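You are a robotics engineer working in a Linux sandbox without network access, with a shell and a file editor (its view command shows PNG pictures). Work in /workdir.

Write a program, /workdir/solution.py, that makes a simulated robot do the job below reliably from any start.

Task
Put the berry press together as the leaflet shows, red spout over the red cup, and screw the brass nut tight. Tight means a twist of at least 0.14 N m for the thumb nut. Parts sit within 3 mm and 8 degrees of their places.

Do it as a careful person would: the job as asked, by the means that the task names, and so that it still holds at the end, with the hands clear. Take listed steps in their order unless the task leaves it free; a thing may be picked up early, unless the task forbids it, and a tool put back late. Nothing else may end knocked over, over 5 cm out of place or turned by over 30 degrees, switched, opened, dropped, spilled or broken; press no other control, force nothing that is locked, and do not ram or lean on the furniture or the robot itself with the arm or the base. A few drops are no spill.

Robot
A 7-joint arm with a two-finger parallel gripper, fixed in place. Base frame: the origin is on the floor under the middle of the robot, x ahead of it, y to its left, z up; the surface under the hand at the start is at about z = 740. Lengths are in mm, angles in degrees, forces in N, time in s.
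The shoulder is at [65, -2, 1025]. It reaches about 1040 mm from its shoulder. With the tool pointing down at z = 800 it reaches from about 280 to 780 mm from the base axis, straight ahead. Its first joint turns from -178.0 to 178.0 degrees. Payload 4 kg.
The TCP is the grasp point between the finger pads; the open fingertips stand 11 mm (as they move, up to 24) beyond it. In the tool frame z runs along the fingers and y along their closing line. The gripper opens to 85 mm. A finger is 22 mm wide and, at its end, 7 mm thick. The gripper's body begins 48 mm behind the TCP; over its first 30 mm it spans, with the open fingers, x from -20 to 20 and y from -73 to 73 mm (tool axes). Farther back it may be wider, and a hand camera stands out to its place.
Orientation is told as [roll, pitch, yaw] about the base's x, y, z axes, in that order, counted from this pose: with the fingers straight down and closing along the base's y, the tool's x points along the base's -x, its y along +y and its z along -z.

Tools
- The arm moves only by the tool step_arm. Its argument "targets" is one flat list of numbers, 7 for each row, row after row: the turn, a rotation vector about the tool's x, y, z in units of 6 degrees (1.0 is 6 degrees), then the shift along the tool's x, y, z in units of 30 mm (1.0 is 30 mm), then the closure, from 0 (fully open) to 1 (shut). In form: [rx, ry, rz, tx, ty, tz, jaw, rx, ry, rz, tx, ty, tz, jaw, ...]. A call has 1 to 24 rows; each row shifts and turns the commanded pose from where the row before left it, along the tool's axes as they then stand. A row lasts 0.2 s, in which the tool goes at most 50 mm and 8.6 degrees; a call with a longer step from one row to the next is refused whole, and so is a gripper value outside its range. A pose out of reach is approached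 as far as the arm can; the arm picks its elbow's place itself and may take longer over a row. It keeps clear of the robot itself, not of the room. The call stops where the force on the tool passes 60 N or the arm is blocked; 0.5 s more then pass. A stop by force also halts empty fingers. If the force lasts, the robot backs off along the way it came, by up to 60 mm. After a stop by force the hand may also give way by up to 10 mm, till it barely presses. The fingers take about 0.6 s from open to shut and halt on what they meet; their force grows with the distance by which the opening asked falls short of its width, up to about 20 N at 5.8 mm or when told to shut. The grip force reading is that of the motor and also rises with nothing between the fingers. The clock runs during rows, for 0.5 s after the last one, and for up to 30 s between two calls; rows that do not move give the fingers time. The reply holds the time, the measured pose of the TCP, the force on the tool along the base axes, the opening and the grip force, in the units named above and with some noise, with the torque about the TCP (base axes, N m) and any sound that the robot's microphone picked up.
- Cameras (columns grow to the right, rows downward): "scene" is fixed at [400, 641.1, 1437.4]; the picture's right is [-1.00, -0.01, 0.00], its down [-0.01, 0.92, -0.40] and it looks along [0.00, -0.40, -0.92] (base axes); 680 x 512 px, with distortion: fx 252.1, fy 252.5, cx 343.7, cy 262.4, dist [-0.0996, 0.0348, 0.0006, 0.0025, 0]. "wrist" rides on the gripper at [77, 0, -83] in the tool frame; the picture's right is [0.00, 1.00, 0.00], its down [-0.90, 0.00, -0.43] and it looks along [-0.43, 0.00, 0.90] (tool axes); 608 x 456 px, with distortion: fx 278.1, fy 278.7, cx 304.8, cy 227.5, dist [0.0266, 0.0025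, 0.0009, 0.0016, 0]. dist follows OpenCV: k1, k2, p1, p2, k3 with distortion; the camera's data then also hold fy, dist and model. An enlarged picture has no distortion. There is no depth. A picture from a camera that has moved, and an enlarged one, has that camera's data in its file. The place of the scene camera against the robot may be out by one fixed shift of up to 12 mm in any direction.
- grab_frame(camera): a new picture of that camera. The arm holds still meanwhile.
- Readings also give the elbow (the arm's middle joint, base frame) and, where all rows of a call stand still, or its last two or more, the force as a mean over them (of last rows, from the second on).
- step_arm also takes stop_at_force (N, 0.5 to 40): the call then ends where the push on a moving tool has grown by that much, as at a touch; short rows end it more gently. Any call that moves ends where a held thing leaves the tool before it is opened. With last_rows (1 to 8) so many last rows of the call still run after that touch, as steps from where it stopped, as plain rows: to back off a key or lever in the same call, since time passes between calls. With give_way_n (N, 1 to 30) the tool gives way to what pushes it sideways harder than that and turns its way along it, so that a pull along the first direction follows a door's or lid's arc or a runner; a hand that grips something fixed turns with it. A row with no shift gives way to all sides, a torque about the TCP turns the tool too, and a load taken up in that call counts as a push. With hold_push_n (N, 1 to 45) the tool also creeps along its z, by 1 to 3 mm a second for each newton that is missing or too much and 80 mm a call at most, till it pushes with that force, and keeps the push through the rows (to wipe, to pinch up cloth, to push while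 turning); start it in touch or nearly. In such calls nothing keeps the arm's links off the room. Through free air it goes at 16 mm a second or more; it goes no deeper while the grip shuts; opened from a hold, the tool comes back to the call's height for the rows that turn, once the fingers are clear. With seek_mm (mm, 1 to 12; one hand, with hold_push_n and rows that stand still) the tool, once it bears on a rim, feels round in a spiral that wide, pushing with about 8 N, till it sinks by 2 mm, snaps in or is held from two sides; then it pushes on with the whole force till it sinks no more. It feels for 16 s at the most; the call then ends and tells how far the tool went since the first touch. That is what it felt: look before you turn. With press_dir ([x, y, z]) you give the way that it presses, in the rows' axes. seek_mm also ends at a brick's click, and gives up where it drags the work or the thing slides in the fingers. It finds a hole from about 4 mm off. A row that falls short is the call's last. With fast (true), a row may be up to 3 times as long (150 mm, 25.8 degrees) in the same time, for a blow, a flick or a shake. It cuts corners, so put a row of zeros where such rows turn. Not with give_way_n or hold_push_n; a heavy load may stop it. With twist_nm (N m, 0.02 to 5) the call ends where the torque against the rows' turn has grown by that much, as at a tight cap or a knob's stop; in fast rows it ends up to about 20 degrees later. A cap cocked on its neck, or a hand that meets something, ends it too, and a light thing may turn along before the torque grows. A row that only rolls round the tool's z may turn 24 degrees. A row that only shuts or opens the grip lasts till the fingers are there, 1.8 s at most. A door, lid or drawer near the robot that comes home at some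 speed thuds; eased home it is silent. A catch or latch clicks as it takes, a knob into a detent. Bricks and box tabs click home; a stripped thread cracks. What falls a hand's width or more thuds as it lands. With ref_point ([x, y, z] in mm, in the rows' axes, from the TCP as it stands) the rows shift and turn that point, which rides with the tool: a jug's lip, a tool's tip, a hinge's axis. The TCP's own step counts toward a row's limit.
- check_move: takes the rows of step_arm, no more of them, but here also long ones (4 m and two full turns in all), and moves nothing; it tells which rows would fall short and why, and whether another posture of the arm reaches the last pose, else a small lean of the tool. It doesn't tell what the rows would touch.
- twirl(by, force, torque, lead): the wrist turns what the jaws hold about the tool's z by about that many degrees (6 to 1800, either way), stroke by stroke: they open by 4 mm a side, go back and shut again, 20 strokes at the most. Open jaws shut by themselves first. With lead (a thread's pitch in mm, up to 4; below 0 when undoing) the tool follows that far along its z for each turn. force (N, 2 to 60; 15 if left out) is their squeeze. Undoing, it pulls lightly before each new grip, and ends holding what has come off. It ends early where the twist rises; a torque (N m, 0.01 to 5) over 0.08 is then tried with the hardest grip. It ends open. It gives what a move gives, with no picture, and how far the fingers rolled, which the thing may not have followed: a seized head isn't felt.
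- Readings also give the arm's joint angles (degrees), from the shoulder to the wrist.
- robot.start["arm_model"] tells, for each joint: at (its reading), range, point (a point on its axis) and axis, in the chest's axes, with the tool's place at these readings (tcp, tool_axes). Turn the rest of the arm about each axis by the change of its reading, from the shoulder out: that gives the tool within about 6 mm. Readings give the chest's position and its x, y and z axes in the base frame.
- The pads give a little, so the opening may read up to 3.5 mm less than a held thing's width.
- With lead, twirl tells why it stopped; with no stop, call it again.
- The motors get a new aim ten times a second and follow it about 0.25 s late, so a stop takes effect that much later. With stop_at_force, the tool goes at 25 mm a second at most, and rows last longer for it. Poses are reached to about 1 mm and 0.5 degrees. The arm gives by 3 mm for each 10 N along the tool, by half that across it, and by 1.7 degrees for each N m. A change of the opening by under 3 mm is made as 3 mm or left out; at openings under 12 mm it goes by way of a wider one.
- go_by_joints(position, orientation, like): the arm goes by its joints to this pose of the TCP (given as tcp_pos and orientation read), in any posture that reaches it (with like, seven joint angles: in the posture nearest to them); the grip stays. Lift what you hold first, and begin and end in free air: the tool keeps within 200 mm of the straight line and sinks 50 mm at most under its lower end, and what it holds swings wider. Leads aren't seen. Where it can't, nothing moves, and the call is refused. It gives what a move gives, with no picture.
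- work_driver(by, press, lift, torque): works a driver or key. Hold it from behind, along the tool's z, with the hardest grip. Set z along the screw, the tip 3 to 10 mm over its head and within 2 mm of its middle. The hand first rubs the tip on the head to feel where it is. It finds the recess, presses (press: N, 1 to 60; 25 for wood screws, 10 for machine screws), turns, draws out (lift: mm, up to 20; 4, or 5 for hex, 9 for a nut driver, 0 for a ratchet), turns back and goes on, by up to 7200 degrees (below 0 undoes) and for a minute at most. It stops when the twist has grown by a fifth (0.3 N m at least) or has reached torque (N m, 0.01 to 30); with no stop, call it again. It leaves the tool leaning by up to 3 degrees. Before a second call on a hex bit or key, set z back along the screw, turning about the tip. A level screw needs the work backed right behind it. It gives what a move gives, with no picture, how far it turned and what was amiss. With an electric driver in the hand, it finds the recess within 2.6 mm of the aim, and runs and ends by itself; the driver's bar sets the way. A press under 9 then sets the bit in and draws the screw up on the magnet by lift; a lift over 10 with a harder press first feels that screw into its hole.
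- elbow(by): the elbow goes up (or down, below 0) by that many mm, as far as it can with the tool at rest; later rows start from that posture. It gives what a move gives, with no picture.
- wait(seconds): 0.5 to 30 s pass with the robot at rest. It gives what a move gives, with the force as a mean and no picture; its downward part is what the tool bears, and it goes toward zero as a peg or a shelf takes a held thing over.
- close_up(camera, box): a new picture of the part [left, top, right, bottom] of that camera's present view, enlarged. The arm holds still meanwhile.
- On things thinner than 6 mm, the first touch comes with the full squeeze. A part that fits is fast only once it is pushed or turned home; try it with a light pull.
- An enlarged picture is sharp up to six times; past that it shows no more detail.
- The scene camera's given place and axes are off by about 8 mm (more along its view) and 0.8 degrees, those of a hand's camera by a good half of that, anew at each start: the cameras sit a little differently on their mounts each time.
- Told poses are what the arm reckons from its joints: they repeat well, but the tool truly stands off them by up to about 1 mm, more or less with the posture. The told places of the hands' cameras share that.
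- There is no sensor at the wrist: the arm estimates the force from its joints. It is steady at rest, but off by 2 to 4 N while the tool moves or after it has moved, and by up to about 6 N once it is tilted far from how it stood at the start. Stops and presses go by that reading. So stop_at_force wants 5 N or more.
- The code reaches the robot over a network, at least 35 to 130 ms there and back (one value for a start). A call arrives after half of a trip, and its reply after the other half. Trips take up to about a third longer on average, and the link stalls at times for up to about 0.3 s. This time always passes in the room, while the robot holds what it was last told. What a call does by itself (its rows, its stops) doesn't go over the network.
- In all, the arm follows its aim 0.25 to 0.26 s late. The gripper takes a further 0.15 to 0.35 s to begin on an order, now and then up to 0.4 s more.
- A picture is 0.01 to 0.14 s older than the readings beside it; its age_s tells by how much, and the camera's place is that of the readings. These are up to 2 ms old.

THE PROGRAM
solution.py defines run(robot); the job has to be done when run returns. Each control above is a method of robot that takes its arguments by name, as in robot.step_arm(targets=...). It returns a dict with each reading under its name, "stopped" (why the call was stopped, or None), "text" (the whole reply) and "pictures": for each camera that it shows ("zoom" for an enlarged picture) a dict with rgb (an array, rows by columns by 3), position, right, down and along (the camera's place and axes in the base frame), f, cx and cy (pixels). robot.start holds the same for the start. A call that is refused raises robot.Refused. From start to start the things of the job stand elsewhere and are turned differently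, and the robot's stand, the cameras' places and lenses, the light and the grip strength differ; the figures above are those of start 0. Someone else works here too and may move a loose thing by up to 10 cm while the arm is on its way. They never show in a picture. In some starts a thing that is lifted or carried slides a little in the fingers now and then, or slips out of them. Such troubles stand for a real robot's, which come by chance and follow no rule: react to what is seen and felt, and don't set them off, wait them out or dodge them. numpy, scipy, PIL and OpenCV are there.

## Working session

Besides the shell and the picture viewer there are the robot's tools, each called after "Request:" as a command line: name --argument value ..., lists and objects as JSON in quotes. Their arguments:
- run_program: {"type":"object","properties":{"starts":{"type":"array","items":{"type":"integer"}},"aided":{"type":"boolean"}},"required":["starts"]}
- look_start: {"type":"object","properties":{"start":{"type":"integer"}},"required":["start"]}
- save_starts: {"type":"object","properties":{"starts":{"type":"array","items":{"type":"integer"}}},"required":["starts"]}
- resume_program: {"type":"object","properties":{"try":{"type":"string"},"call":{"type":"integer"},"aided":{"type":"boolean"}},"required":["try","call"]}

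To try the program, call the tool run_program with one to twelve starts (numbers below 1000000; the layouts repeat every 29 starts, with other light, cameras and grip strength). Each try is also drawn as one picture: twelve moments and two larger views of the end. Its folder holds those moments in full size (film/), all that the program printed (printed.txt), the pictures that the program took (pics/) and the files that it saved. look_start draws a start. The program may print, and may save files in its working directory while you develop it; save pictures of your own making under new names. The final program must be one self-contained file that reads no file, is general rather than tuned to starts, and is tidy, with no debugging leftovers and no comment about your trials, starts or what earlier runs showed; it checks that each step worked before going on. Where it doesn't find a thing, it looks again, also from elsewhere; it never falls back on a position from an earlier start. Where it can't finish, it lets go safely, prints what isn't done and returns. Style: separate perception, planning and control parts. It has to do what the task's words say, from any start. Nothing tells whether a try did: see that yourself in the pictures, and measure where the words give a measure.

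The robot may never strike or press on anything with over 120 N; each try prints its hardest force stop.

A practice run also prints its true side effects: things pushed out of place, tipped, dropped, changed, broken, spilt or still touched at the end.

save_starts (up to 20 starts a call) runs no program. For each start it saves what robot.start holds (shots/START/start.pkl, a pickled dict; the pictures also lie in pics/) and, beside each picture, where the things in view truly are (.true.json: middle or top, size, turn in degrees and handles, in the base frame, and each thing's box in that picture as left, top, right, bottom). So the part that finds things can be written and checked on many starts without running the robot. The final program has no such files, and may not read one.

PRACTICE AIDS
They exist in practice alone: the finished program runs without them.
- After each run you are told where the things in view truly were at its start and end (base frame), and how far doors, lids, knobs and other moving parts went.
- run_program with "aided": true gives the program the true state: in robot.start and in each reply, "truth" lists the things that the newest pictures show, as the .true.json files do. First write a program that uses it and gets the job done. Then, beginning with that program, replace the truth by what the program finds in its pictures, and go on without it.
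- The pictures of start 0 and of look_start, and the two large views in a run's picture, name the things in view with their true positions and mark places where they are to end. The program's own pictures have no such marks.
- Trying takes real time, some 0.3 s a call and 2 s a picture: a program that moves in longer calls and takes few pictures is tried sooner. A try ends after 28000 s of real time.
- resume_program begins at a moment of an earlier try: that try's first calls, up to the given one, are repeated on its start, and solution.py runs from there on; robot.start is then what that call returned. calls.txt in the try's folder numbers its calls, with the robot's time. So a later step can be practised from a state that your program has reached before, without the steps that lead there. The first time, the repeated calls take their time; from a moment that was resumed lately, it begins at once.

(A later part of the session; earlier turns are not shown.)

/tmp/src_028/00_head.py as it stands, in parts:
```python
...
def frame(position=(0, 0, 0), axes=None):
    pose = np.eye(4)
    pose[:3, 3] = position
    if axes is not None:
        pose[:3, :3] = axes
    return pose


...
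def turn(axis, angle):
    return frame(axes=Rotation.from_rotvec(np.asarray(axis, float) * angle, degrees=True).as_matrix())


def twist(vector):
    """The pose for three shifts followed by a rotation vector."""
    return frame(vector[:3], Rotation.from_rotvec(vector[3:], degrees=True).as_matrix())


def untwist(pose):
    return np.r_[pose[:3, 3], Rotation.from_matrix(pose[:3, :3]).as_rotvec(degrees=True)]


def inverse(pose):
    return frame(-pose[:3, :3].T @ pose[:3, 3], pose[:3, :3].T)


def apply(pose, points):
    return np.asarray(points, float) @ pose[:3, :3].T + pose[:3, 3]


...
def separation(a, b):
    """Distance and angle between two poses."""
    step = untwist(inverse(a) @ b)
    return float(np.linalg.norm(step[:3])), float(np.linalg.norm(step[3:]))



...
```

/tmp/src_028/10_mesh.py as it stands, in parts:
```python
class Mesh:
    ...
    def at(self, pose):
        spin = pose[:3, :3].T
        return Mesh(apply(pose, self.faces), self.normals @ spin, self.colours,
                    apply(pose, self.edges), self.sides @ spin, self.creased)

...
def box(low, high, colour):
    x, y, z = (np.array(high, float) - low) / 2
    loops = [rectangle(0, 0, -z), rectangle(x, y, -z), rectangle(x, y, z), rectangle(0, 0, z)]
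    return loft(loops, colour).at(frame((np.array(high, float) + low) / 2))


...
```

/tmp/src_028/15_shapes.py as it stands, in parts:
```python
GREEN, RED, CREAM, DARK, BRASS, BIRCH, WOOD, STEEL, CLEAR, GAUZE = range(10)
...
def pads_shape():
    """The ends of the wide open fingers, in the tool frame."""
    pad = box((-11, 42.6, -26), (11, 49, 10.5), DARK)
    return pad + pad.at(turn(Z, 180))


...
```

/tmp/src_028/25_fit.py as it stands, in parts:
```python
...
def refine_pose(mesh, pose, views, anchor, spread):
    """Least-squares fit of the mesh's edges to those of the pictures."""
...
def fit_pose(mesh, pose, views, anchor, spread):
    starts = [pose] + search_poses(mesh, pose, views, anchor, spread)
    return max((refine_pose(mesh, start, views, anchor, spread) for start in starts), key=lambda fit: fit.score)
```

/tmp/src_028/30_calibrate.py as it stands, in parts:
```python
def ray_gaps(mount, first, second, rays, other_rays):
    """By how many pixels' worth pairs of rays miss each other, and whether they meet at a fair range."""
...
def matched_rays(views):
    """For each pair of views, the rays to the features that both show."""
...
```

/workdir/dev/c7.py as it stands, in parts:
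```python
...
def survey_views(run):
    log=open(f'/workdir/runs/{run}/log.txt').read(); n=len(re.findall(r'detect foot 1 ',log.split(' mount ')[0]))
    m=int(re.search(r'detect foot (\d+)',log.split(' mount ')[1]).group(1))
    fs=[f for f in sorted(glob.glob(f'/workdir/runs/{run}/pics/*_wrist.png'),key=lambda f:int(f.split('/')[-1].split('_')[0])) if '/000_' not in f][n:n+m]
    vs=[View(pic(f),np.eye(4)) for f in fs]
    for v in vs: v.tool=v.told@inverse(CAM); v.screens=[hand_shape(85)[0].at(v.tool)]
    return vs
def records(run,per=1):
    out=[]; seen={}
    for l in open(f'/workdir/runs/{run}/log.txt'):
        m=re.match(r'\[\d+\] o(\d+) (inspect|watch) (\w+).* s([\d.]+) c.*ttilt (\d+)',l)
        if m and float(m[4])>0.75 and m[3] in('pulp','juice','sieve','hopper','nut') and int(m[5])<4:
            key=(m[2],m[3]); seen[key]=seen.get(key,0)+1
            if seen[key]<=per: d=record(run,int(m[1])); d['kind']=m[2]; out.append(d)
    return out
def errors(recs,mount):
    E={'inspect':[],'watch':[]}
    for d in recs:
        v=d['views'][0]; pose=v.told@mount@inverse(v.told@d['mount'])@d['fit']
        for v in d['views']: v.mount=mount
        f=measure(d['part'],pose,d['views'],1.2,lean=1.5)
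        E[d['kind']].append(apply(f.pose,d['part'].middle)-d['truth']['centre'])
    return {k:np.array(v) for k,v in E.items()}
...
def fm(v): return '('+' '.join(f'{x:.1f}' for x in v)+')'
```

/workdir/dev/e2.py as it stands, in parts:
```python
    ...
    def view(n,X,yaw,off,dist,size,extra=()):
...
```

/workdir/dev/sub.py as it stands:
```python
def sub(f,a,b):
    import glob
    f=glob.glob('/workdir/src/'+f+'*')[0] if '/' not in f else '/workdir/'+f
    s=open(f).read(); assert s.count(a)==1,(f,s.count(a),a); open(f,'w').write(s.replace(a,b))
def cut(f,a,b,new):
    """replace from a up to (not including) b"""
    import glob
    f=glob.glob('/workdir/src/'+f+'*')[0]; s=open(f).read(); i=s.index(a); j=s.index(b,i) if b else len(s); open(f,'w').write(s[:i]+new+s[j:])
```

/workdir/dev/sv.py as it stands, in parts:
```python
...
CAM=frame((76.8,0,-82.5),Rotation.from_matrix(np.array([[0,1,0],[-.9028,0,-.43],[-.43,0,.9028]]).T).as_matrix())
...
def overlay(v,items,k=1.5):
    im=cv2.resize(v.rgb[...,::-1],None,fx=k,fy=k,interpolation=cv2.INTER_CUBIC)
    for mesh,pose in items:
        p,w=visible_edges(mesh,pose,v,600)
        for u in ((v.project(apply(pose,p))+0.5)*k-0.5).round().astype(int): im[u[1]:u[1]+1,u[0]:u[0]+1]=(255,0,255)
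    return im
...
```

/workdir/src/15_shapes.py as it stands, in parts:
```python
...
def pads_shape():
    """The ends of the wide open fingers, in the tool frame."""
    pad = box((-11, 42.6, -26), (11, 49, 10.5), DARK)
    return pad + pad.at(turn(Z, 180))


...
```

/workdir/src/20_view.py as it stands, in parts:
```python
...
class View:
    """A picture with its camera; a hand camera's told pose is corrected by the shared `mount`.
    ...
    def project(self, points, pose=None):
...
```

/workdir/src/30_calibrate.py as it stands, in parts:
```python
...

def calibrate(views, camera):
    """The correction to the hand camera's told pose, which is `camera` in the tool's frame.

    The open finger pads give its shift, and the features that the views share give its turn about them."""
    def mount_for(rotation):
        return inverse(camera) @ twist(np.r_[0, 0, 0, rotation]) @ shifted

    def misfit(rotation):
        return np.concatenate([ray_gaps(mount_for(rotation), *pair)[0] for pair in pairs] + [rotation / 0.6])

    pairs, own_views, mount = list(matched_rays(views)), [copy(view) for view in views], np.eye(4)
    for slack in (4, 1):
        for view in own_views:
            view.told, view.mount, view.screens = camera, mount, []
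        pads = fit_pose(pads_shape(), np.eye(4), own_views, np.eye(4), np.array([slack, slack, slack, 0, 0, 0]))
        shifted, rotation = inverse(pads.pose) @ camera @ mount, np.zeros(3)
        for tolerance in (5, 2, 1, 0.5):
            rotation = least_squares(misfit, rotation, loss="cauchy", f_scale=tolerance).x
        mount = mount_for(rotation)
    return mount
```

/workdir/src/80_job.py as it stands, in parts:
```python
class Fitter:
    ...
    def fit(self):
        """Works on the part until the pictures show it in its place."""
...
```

View /workdir/view/c9.png

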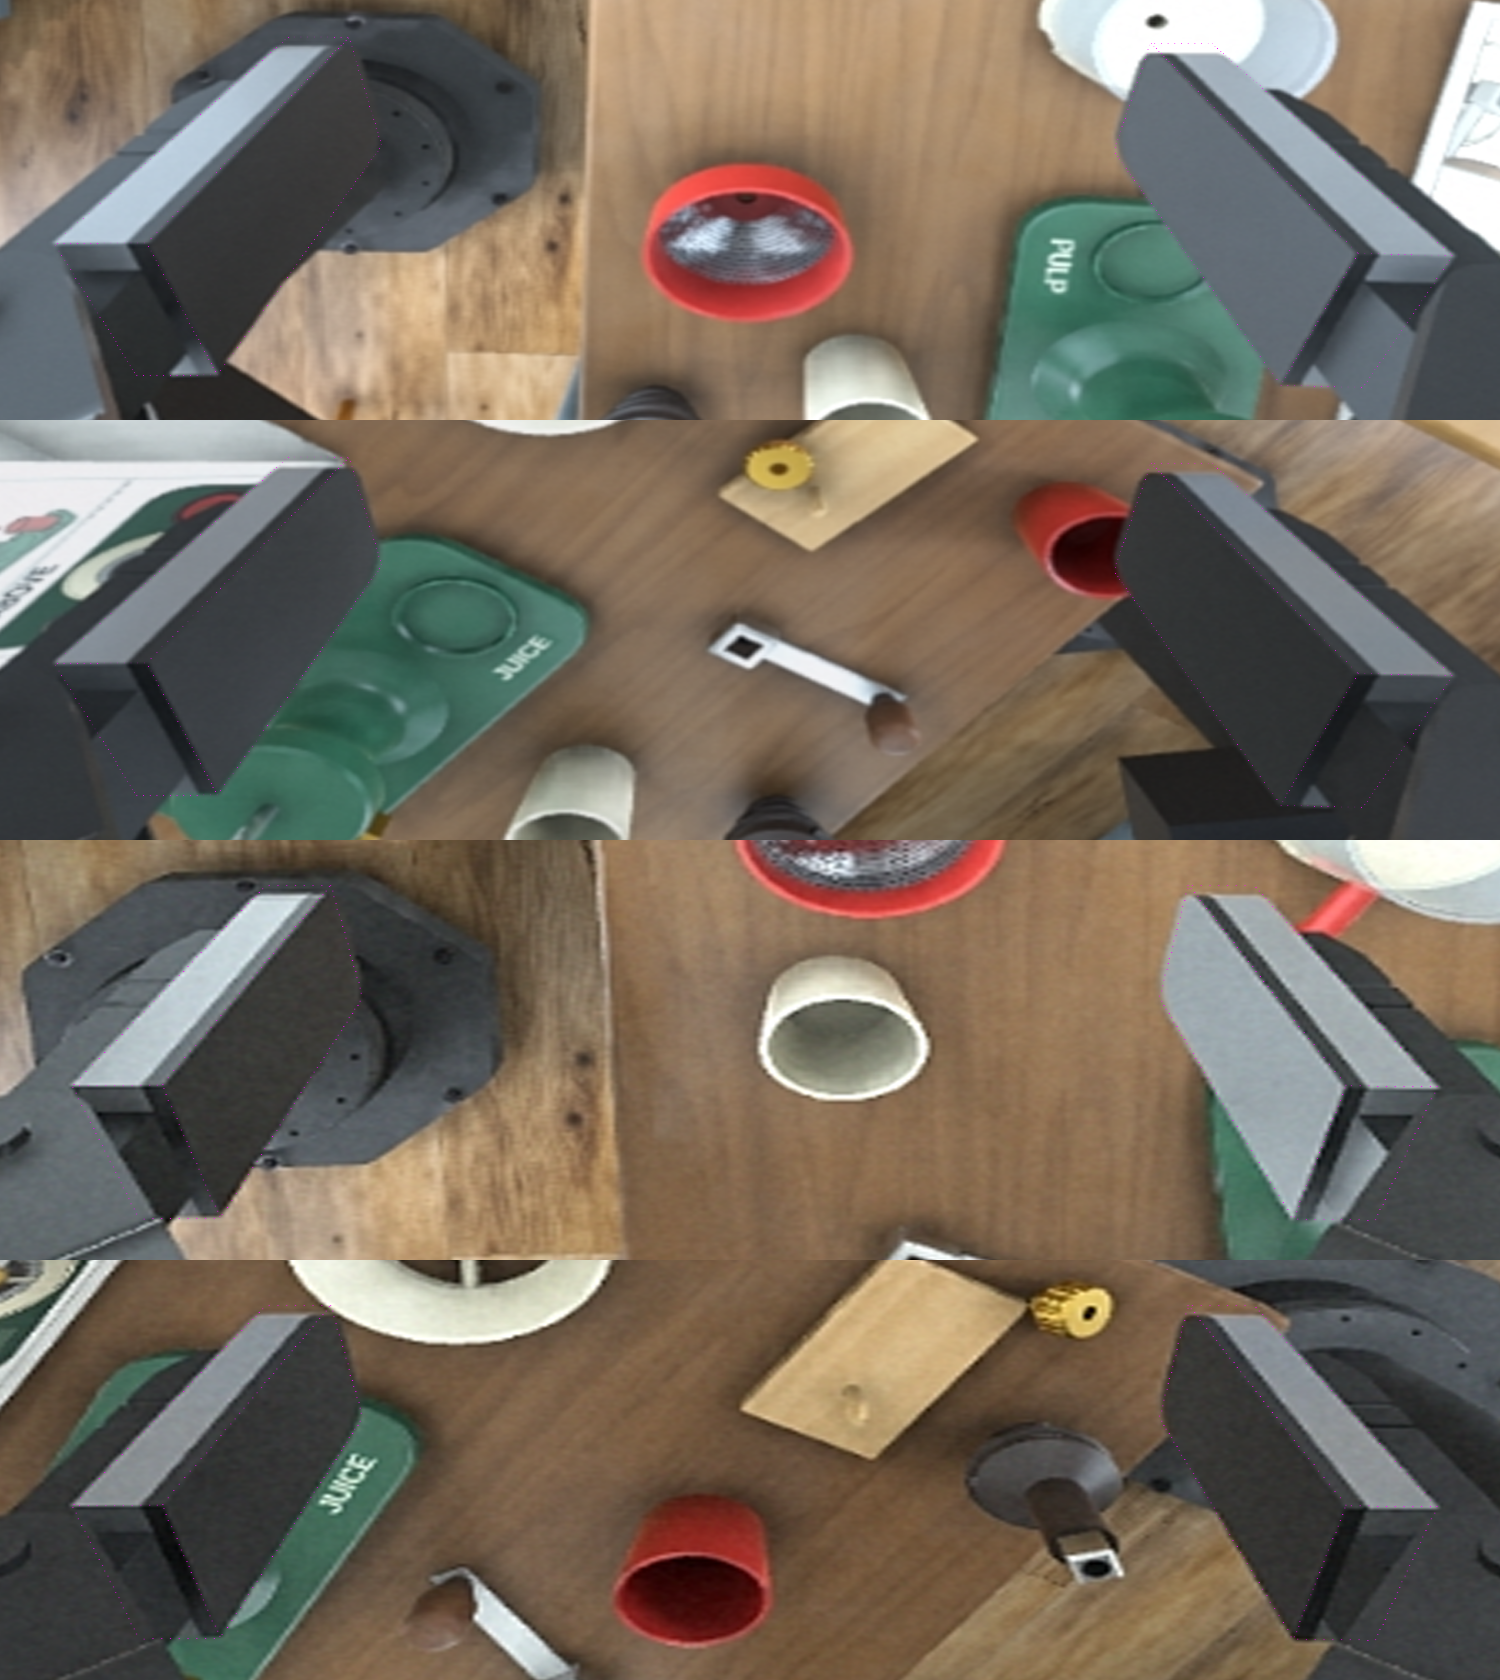

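```bash
cd /workdir; cat > dev/c10.py <<'E'
exec(open('/workdir/dev/c7.py').read())
def pads2(line=44.0,inner=42.6,outer=49,tip=10.5,back=-26,w=11):
    pad=box((-w,inner,back),(w,line,tip),DARK)+box((-11,line,back),(11,outer,tip),DARK)
    return pad+pad.at(turn(Z,180))
def mean_view(vs):
    v=vs[0]
    d=dict(rgb=np.mean([u.rgb for u in vs],axis=0).astype(np.uint8),f=v.focal[0],fy=v.focal[1],cx=v.centre[0],cy=v.centre[1],dist=v.distortion,position=CAM[:3,3],right=CAM[:3,0],down=CAM[:3,1],along=CAM[:3,2])
    return View(d,np.eye(4))
if __name__=='__main__':
  ims=[]
  for run in sys.argv[1:]:
    vs=survey_views(run); v=mean_view(vs)
    for name,mesh in (('old',pads_shape()),('new',pads2())):
        fits=[fit_pose(mesh,frame(CAM[:3,2]*d),[v],np.eye(4),np.array([4,4,4,.5,.5,.5])) for d in (-12,-6,0,6,12)]
        print(run,name,*[f'{f.score:.2f}'+fm(untwist(inverse(CAM)@inverse(f.pose)@CAM)[:3]) for f in fits])
    f=max(fits,key=lambda f:f.score)
    im=overlay(v,[(mesh,f.pose)],8)
    for s in (1,-1):
        px=v.project(apply(f.pose,box((-11,s*42,-26),(11,s*49,10),DARK).faces.reshape(-1,3))); c=(px.mean(0)*8).astype(int)
        ims.append(im[c[1]-520:c[1]+560,c[0]-440:c[0]+440])
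  cv2.imwrite('/workdir/view/c9.png',np.hstack(ims[1::-1]))
E
OMP_NUM_THREADS=1 python dev/c10.py 031_start92 031_start91 025_start14 025_start37
```

```text
031_start92 old 0.81(-0.8 2.6 13.0) 0.81(-0.8 2.6 13.0) 0.81(-0.9 2.6 13.0) 0.81(-0.9 2.6 13.0) 0.38(9.6 -2.4 4.4)
031_start92 new 0.84(-0.7 2.8 12.9) 0.84(-0.7 2.8 12.9) 0.84(-0.7 2.8 12.9) 0.58(3.5 2.3 8.0) 0.38(5.7 -4.1 1.6)
031_start91 old 0.54(1.0 -6.3 -3.0) 0.70(-2.1 -0.1 -9.1) 0.74(1.6 -3.5 -9.0) 0.74(1.6 -3.5 -9.0) 0.74(1.6 -3.5 -9.0)
031_start91 new 0.48(-3.0 -4.1 1.0) 0.79(1.9 -2.9 -9.1) 0.79(1.8 -2.9 -9.1) 0.79(1.8 -2.9 -9.1) 0.79(1.8 -2.9 -9.1)
025_start14 old 0.82(-3.0 -3.1 0.1) 0.82(-3.0 -3.2 0.2) 0.81(-3.0 -3.2 0.2) 0.82(-3.0 -3.2 0.2) 0.81(-3.0 -3.2 0.2)
025_start14 new 0.85(-2.8 -2.5 -0.2) 0.85(-2.8 -2.5 -0.2) 0.85(-2.8 -2.5 -0.2) 0.85(-2.8 -2.5 -0.2) 0.85(-2.8 -2.5 -0.2)
025_start37 old 0.85(-0.9 -2.2 -2.6) 0.85(-1.0 -2.2 -2.6) 0.85(-1.0 -2.2 -2.6) 0.85(-1.0 -2.2 -2.6) 0.85(-1.0 -2.2 -2.6)
025_start37 new 0.86(-1.0 -1.6 -2.8) 0.86(-1.0 -1.6 -2.8) 0.86(-1.0 -1.6 -2.8) 0.86(-1.0 -1.6 -2.8) 0.86(-1.0 -1.6 -2.8)
```

View /workdir/view/c9.png

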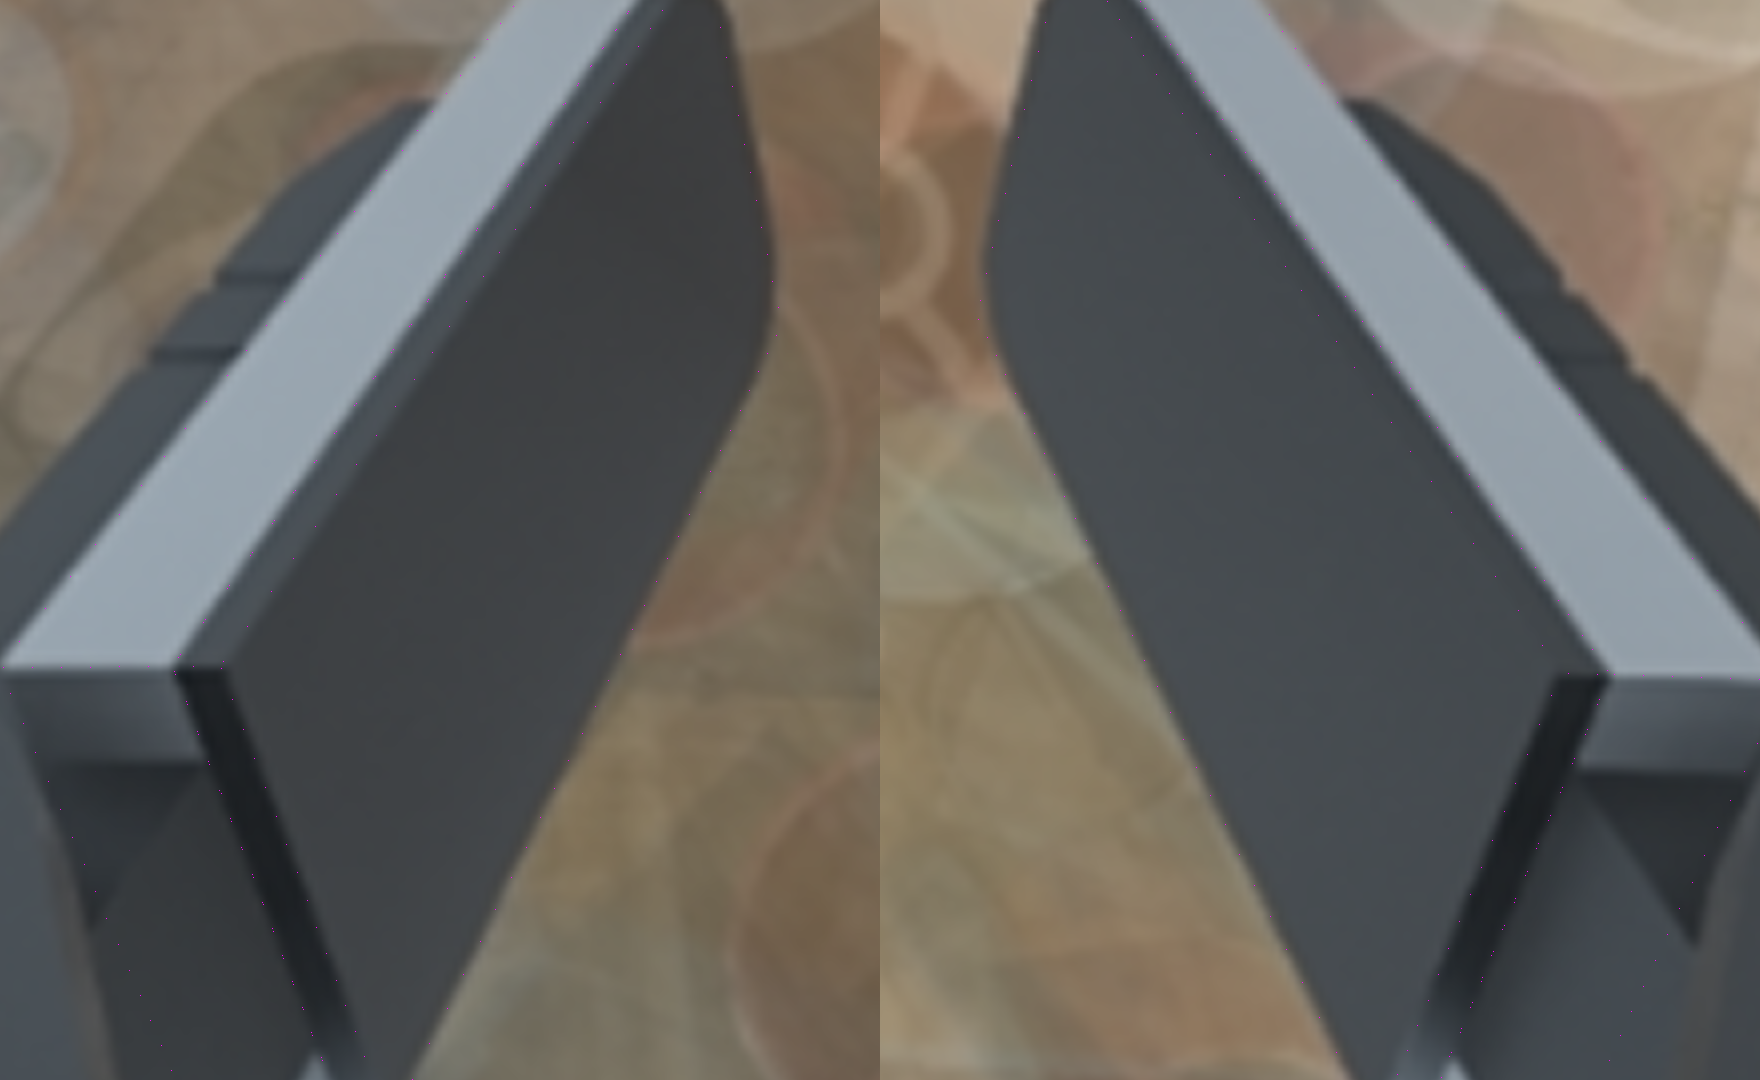

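```bash
cd /workdir; cat > dev/c11.py <<'E'
__name__='x'
exec(open('/workdir/dev/c10.py').read())
runs=[r.split('/')[-1] for r in sorted(glob.glob('/workdir/runs/03[01]_start*')+glob.glob('/workdir/runs/028_start*')+glob.glob('/workdir/runs/025_start*'))]
runs=list({r.split('_')[1]:r for r in runs}.values())
MV={r:mean_view(survey_views(r)) for r in runs}
S=np.array([4,4,4,.5,.5,.5]); P={}
for r,v in MV.items():
    fits=sorted([fit_pose(pads2(),frame(CAM[:3,2]*d),[v],np.eye(4),S) for d in (-12,-6,0,6,12)],key=lambda f:-f.score)
    P[r]=fits[0].pose; rival=max([f.score for f in fits if separation(f.pose,fits[0].pose)[0]>1],default=0)
    print(r[9:],f'{fits[0].score:.2f} {rival:.2f} n{sum(separation(f.pose,fits[0].pose)[0]<1 for f in fits)}',fm(untwist(inverse(CAM)@inverse(P[r])@CAM)),end=' | ')
print()
base=dict(line=44.0,outer=49,tip=10.5,back=-26,inner=42.6)
def sc(**k): return np.mean([refine_pose(pads2(**k),P[r],[v],np.eye(4),np.array([1,1,1,.5,.5,.5])).score for r,v in MV.items()])
for it in range(2):
  for key in ('line','outer','tip','inner'):
    vals=base[key]+np.array([-.4,-.2,0,.2,.4]); s=[sc(**{**base,key:x}) for x in vals]; base[key]=vals[np.argmax(s)]; print(key,vals.round(1),np.round(s,3))
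E
OMP_NUM_THREADS=1 python dev/c11.py
```

```text
12 0.84 0.00 n5 (-0.1 1.2 -1.8 -0.2 0.1 0.2) | 13 0.83 0.61 n4 (-2.8 -6.4 -3.5 -0.5 0.4 0.2) | 14 0.85 0.00 n5 (-2.8 -2.5 -0.2 -0.4 0.1 -0.1) | 2 0.86 0.72 n4 (0.5 -0.3 5.0 0.3 0.5 0.0) | 29 0.86 0.00 n5 (2.3 -2.1 -1.1 -0.1 0.0 -0.5) | 32 0.80 0.62 n4 (-0.1 -2.5 -7.8 -0.9 0.2 -0.3) | 33 0.82 0.00 n5 (4.3 1.8 2.6 -0.4 0.2 -0.1) | 35 0.80 0.00 n5 (-0.7 2.2 -2.4 -0.2 -0.2 -0.1) | 37 0.86 0.00 n5 (-1.0 -1.6 -2.8 -0.4 -0.0 0.6) | 6 0.84 0.00 n5 (-2.6 -1.3 4.0 -0.4 0.2 0.1) | 15 0.86 0.00 n5 (0.9 -1.3 -1.0 -0.1 -0.5 -0.3) | 16 0.85 0.00 n5 (-0.7 -3.5 2.3 -0.3 -0.2 0.1) | 17 0.88 0.00 n5 (-1.5 0.2 0.1 -0.8 0.0 -0.2) | 18 0.80 0.00 n5 (-1.7 0.4 -0.5 -0.3 -0.0 -0.1) | 19 0.77 0.55 n4 (3.9 0.1 -9.7 -0.2 0.4 0.1) | 20 0.86 0.00 n5 (3.5 -1.5 4.3 -0.5 0.4 0.3) | 21 0.83 0.00 n5 (-0.9 0.4 -0.2 -0.1 0.3 -0.0) | 22 0.90 0.38 n4 (1.7 4.8 4.9 -0.1 -0.4 -0.0) | 87 0.83 0.00 n5 (2.0 0.9 0.0 0.1 0.1 0.3) | 88 0.77 0.61 n4 (-1.8 5.5 -8.9 -0.1 0.1 0.2) | 89 0.82 0.61 n4 (1.6 -2.6 -4.2 -0.0 0.0 0.3) | 90 0.84 0.70 n4 (4.5 -1.7 6.6 0.6 0.0 -0.0) | 91 0.79 0.48 n4 (1.9 -2.9 -9.1 -0.4 -0.3 -0.1) | 92 0.84 0.58 n3 (-0.7 2.8 12.9 -0.5 -0.2 -0.6) | 93 0.79 0.60 n4 (0.8 -1.1 -7.7 -0.1 -0.4 0.2) | 94 0.86 0.00 n5 (-1.9 -2.0 3.9 -0.3 -0.3 -0.4) | 95 0.85 0.00 n5 (-2.9 1.7 6.9 -0.8 -0.3 0.4) | 96 0.84 0.00 n5 (4.8 3.1 1.0 -0.1 0.5 0.2) | 97 0.85 0.00 n5 (3.0 -0.6 -3.1 0.2 -0.1 -0.3) | 98 0.86 0.72 n4 (1.9 -6.0 4.2 -0.1 -0.4 0.3) | 
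line [43.6 43.8 44.  44.2 44.4] [0.81  0.826 0.834 0.843 0.835]
outer [48.6 48.8 49.  49.2 49.4] [0.765 0.833 0.843 0.837 0.826]
tip [10.1 10.3 10.5 10.7 10.9] [0.846 0.846 0.843 0.84  0.837]
inner [42.2 42.4 42.6 42.8 43. ] [0.801 0.84  0.846 0.837 0.82 ]
line [43.8 44.  44.2 44.4 44.6] [0.823 0.836 0.846 0.84  0.767]
outer [48.6 48.8 49.  49.2 49.4] [0.766 0.836 0.846 0.84  0.83 ]
tip [ 9.9 10.1 10.3 10.5 10.7] [0.842 0.846 0.846 0.843 0.84 ]
inner [42.2 42.4 42.6 42.8 43. ] [0.801 0.84  0.846 0.837 0.82 ]
```

```bash
cd /workdir; cp -r src /tmp/src_031; python - <<'E'
exec(open('/workdir/dev/sub.py').read())
sub('15','''    """The ends of the wide open fingers, in the tool frame."""
    pad = box((-11, 42.6, -26), (11, 49, 10.5), DARK)''','''    """The ends of the wide open fingers with their rubber facings, in the tool frame."""
    pad = box((-11, 42.6, -26), (11, 44.2, 10.4), DARK) + box((-11, 44.2, -26), (11, 49, 10.4), DARK)''')
cut('30','def calibrate',None,'''def blended(views, camera):
    """The mean of the views, in the tool's frame: it shows the fingers sharply and little else."""
    blend = copy(views[0])
    blend.told, blend.mount, blend.screens, blend.edge_fields = camera, np.eye(4), [], {}
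    blend.smooth = np.mean([view.smooth for view in views], axis=0)
    return blend


def calibrate(views, camera):
    """The correction to the hand camera's told pose, which is `camera` in the tool's frame.

    The open finger pads give its shift, and the features that the views share give its turn about them."""
    def mount_for(rotation):
        return inverse(camera) @ twist(np.r_[0, 0, 0, rotation]) @ shifted

    def misfit(rotation):
        return np.concatenate([ray_gaps(mount_for(rotation), *pair)[0] for pair in pairs] + [rotation / 0.6])

    pairs, blend = list(matched_rays(views)), blended(views, camera)
    for slack, depths in ((4, range(-18, 19, 4)), (1, [0])):
        fits = [fit_pose(pads_shape(), frame(depth * camera[:3, 2]), [blend], np.eye(4), np.r_[[slack] * 3, 0, 0, 0])
                for depth in depths]
        shifted, rotation = inverse(max(fits, key=lambda fit: fit.score).pose) @ blend.pose, np.zeros(3)
        for tolerance in (5, 2, 1, 0.5):
            rotation = least_squares(misfit, rotation, loss="cauchy", f_scale=tolerance).x
        blend.mount = mount_for(rotation)
    return blend.mount
''')
E
cat > dev/c12.py <<'E'
exec(open('/workdir/dev/c7.py').read())
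runs=[r.split('/')[-1] for r in sorted(glob.glob('/workdir/runs/031_start*')+glob.glob('/workdir/runs/030_start9[0457]')+glob.glob('/workdir/runs/025_start*'))]
runs=runs[int(sys.argv[1])::2]
A={}
for r in runs:
    vs=survey_views(r); t=time.time(); m=calibrate(vs,CAM); t=time.time()-t
    recs=records(r); old=recs[0]['mount'].copy()
    s=r[9:]+' '+fm(untwist(m))+f' {t:.0f}s'
    for n,mm in (('old',old),('new',m)):
        E=errors(recs,mm); s+=f' {n} '+' '.join(fm(np.median(E[k],axis=0)) for k in E if len(E[k])); 
        for k in E: A.setdefault((n,k),[]).extend(E[k])
    print(s,flush=True)
for k,v in A.items(): print(k,fm(np.median(v,axis=0)),np.median(np.abs(v),axis=0).round(2),np.percentile(np.abs(v),90,axis=0).round(2))
E
(OMP_NUM_THREADS=1 python dev/c12.py 0 > /tmp/a0 2>&1 &  OMP_NUM_THREADS=1 python dev/c12.py 1 > /tmp/a1 2>&1; wait); cat /tmp/a0 /tmp/a1
```

```text
12 (-0.1 1.4 -2.2 -0.0 0.1 0.3) 3s old (0.4 -0.6 0.2) (-0.2 -0.5 -0.4) new (0.3 -0.4 0.4) (-0.7 0.4 0.1)
14 (-2.5 -2.5 -0.5 -0.3 0.1 0.3) 3s old (1.6 -1.8 3.3) (0.6 -2.7 2.6) new (1.0 -1.5 1.3) (-0.5 -0.6 0.3)
29 (2.2 -1.9 -1.4 0.1 0.1 -0.6) 3s old (-0.2 0.0 -0.5) (0.1 -0.1 -0.3) new (-0.1 -0.0 -0.3) (0.3 -0.1 0.2)
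33 (4.3 2.0 2.2 -0.2 0.2 -0.0) 3s old (0.4 0.3 0.1) (-0.1 -0.1 0.4) new (0.3 0.3 0.5) (0.1 0.1 1.0)
37 (-1.0 -1.4 -3.1 -0.2 -0.0 0.6) 3s old (0.5 -0.1 -1.3) (0.2 0.0 -1.6) new (0.5 0.3 -0.4) (0.2 -0.1 0.0)
90 (4.0 -1.5 6.2 0.7 0.4 0.2) 3s old (0.7 -1.5 0.1) (-0.9 0.1 -0.6) new (0.7 -1.4 0.3) (-0.7 -0.0 -0.4)
95 (-2.9 1.8 6.6 -0.6 -0.2 0.5) 3s old (0.7 -0.2 -0.4) (-0.2 0.3 -0.7) new (0.8 -0.2 -0.1) (-0.3 -0.1 -0.3)
87 (2.1 1.1 -0.3 0.2 0.1 0.2) 3s old (-1.1 1.1 0.4) (-0.8 0.3 0.2) new (-1.1 1.1 0.6) (-0.5 0.4 0.5)
89 (1.5 -2.4 -4.5 0.2 0.0 0.3) 3s old (-0.8 0.0 -1.1) (-0.1 -0.2 -0.5) new (-0.9 0.1 -1.1) (-0.2 0.0 -0.2)
92 (-0.7 2.8 12.6 -0.4 -0.2 -0.5) 3s old (1.4 -0.2 2.2) (3.1 -0.1 2.9) new (0.5 -0.4 0.1) (0.4 -0.4 -0.6)
96 (5.0 3.1 0.7 -0.0 0.4 0.2) 3s old (0.9 0.0 -0.9) (0.3 -0.1 -0.4) new (0.9 0.1 -0.7) (0.4 -0.0 0.1)
('old', 'inspect') (0.5 -0.1 -0.2) [0.61 0.37 0.64] [1.46 1.5  2.36]
('old', 'watch') (-0.0 -0.0 -0.3) [0.38 0.29 0.63] [1.56 1.25 2.09]
('new', 'inspect') (0.3 -0.0 0.0) [0.61 0.34 0.57] [1.28 1.43 1.16]
('new', 'watch') (-0.2 -0.0 0.1) [0.43 0.29 0.41] [1.   0.75 1.02]
13 (-3.0 -6.3 -3.8 -0.4 0.5 0.3) 3s old (0.9 -0.7 -0.2) (0.9 -1.0 -0.3) new (0.7 -0.5 -0.1) (0.3 -0.2 0.1)
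2 (0.6 -0.3 4.8 0.3 0.5 0.0) 3s old (-0.0 0.0 0.8) (0.1 -0.4 1.3) new (-0.1 -0.0 0.2) (-0.4 0.3 0.5)
32 (-0.5 -2.3 -8.1 -0.7 0.2 -0.7) 3s old (0.2 0.6 -0.6) (-0.2 -1.2 -0.8) new (0.2 0.6 -0.5) (0.1 -1.1 -0.7)
35 (-0.7 2.4 -2.8 -0.0 -0.2 -0.1) 3s old (0.5 -0.8 0.1) (0.5 -1.2 -0.0) new (0.2 -0.7 -0.1) (0.1 -0.3 -0.1)
6 (-2.7 -1.3 3.7 -0.3 0.2 0.2) 3s old (-0.7 -0.5 -0.4) (-0.2 -0.7 -0.4) new (-0.4 -0.5 0.1) (-0.2 -0.7 0.0)
94 (-2.0 -1.9 3.6 -0.1 -0.3 -0.4) 3s old (-1.5 0.4 -0.6) (-0.8 -0.1 -0.2) new (-1.5 0.4 -0.4) (-0.5 -0.3 -0.2)
97 (2.9 -0.6 -3.4 0.3 -0.0 -0.3) 3s old (0.1 -0.4 0.4) (0.5 -0.4 -0.0) new (0.1 -0.4 0.3) (0.6 -0.3 -0.0)
88 (-1.9 5.7 -9.3 0.0 0.2 0.2) 3s old (1.0 -0.5 -1.2) (0.4 0.5 -0.8) new (1.1 -0.5 -0.8) (0.5 0.2 -0.4)
91 (1.9 -2.7 -9.5 -0.3 -0.2 0.1) 3s old (0.3 -0.2 -0.6) (-0.1 -0.2 -0.1) new (0.3 -0.2 -0.5) (0.1 -0.2 0.0)
93 (0.8 -0.9 -8.0 0.1 -0.4 0.1) 3s old (-0.4 0.3 -0.2) (-0.1 0.6 -0.3) new (-0.4 0.3 -0.1) (-0.1 0.5 -0.1)
98 (1.7 -6.0 4.0 -0.1 -0.3 0.3) 3s old (-0.0 -0.6 -0.4) (0.0 0.3 -0.1) new (-0.0 -0.6 -0.3) (-0.1 0.1 0.0)
('old', 'inspect') (0.1 -0.2 -0.4) [0.59 0.53 0.56] [1.14 0.99 1.34]
('old', 'watch') (0.1 -0.4 -0.2) [0.39 0.6  0.5 ] [1.05 1.5  1.28]
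('new', 'inspect') (-0.0 -0.2 -0.2) [0.47 0.45 0.46] [1.08 0.97 1.04]
('new', 'watch') (0.1 -0.2 -0.1) [0.37 0.35 0.34] [0.76 1.01 0.84]
```

```bash
cd /workdir; grep -n "detect\|inspect\|PLAN\|MISHAP" runs/031_start96/log.txt | sed -E 's/ moved\([^)]*\)\([^)]*\)//; s/ dyaw.*//' | cut -c1-150 | head -70
```

```text
2:[9] detect foot 1 ['0.69(314 497)', '0.27(489 580)', '0.24(509 537)']
6:[64] detect foot 8 ['0.78(315 489)', '0.25(486 579)', '0.23(547 537)']
7:[64] detect drying board 8 ['0.52(374 229)', '0.46(405 -26)', '0.45(434 3)']
8:[64] detect pulp cup 8 ['0.87(175 436)', '0.56(5 801)', '0.46(-35 928)']
9:[64] detect juice cup 8 ['0.85(284 319)', '0.41(-7 661)', '0.22(523 508)']
10:[64] detect bowl 8 ['0.82(163 671)', '0.25(-2 859)', '0.24(-22 842)']
11:[64] detect sieve 8 ['0.83(-9 671)', '0.52(-11 674)', '0.32(287 277)']
12:[64] detect auger 8 ['0.67(358 243)', '0.44(173 436)', '0.37(348 264)']
13:[64] detect hopper 8 ['0.79(483 356)', '0.32(576 -66)', '0.29(168 692)']
14:[64] detect crank 8 ['0.55(473 525)', '0.45(454 551)', '0.41(302 717)']
15:[64] detect nut 8 ['0.79(462 227)', '0.39(-154 812)', '0.23(453 160)']
16:[104] o1 inspect foot s0.77 c0.84 at(315.0 489.0 740.3) tilt 0.0 err(1.0 0.0 0.0) ttilt 0
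17:[120] o2 inspect pulp cup s0.99 c0.99 at(175.6 435.7 739.0) tilt 0.3 err(1.5 0.7 -1.0) ttilt 0
18:[120] PLAN pulp cup c0.6 60/20>48/20 d0 S0 play10 seat(374.5 421.5 756.0)
26:[168] o9 inspect pulp cup s1.02 c0.97 at(374.6 422.0 755.1) tilt 0.3 err(0.5 -0.0 -0.9) ttilt 0
27:[185] o10 inspect juice cup s0.97 c0.99 at(284.7 318.6 739.2) tilt 0.2 err(0.6 -0.4 -0.8) ttilt 0
28:[185] PLAN juice cup c0.9 126/20>-60/20 d0 S0 play10 seat(255.5 556.5 756.0)
36:[245] o17 inspect juice cup s0.99 c0.98 at(256.8 556.5 755.5) tilt 0.3 err(0.8 0.4 -0.5) ttilt 0
37:[258] o18 inspect bowl s0.92 c0.97 at(163.8 671.4 739.1) tilt 0.4 err(0.7 0.3 -0.7) ttilt 0
38:[258] PLAN bowl c4.3 -16/50>100/50 d0 S0 play9 seat(315.0 489.0 824.0)
52:[339] o28 inspect bowl s1.00 c0.88 at(315.7 488.4 823.9) tilt 0.3 err(1.5 0.3 0.1) ttilt 0
53:[349] o29 inspect sieve s0.92 c0.98 at(-8.1 670.3 739.7) tilt 0.3 err(0.9 0.1 -0.3) ttilt 0
54:[349] PLAN sieve c8.4 42/40>-33/40 d8 S0 play9 seat(315.0 489.0 840.0)
65:[410] o37 inspect sieve s0.91 c0.90 at(315.4 488.8 839.7) tilt 0.4 err(0.3 -0.4 -0.3) ttilt 0
66:[426] o38 inspect auger s0.92 c0.78 at(358.6 242.9 750.3) tilt 0.2 err(0.4 -0.0 -1.7) ttilt 0
67:[474] o39 inspect auger s0.90 c0.78 at(358.5 243.0 749.7) tilt 0.1 err(0.4 0.2 -2.3) ttilt 0
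68:[474] PLAN auger c2.0 52/25>-6/25 d0 S0 play12 seat(315.0 489.0 844.0)
77:[532] o47 inspect auger s0.91 c0.64 at(315.1 487.7 842.5) tilt 0.2 err(0.9 -0.2 -1.5) ttilt 0
78:[558] o48 inspect hopper s0.91 c0.97 at(483.0 355.7 738.5) tilt 0.3 err(0.9 0.4 -1.2) ttilt 0
79:[558] PLAN hopper c0.2 -19/37>-31/37 d0 S0 play9 seat(315.0 489.0 901.0)
90:[610] o58 inspect hopper s0.92 c0.98 at(314.9 488.7 900.5) tilt 0.1 err(0.9 -0.6 -1.2) ttilt 0
91:[622] o59 inspect crank s0.68 c0.90 at(527.6 471.0 749.6) tilt 93.1 err(433.9 31.5 -12.4) ttilt 0
92:[674] o60 inspect crank s0.63 c0.87 at(526.0 471.8 751.1) tilt 91.1 err(433.4 32.7 -12.8) ttilt 0
93:[732] detect crank 3 ['0.58(471 525)', '0.54(438 557)', '0.41(447 558)']
94:[754] o61 inspect crank s0.69 c0.94 at(526.9 469.4 750.2) tilt 79.9 err(433.7 30.1 -9.5) ttilt 0
95:[804] o62 inspect crank s0.64 c0.86 at(528.0 471.6 748.0) tilt 91.3 err(434.4 32.2 -13.8) ttilt 0
96:[849] o63 inspect crank s0.64 c0.74 at(445.4 552.2 753.6) tilt 88.3 err(411.1 54.1 -10.0) ttilt 0
97:[893] o64 inspect crank s0.63 c0.70 at(448.1 549.7 753.1) tilt 86.8 err(413.5 50.4 -7.3) ttilt 0
100:[974] detect drying board 8 ['0.73(374 228)', '0.46(433 2)', '0.32(374 193)']
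101:[974] detect crank 8 ['0.55(66 469)', '0.54(472 526)', '0.43(451 547)']
102:[974] detect nut 8 ['0.80(462 227)', '0.38(-153 811)', '0.19(456 160)']
103:[1002] o65 inspect crank s0.85 c0.94 at(53.8 454.2 738.7) tilt 2.4 err(2.2 -0.0 -0.6) ttilt 0
110:[1011] PLAN crank c0.8 -38/35>35/35 d0 S1 play10 seat(315.0 489.0 938.0)
121:[1070] o79 inspect crank s0.90 c0.98 at(314.1 488.8 938.4) tilt 4.2 err(0.4 0.3 0.9) ttilt 4
122:[1088] o80 inspect nut s0.83 c0.98 at(462.5 226.9 738.6) tilt 0.3 err(0.5 -0.1 -0.9) ttilt 0
123:[1088] PLAN nut c0.0 -45/8>-6/8 d0 S0 play10 seat(315.0 489.0 962.0)
132:[1140] o88 inspect nut s0.80 c0.88 at(314.9 488.0 961.5) tilt 0.6 err(0.9 -0.9 0.0) ttilt 0
134:[1429] o89 inspect nut s0.83 c0.90 at(314.3 487.7 954.4) tilt 2.7 err(0.6 -1.0 -0.1) ttilt 0
```

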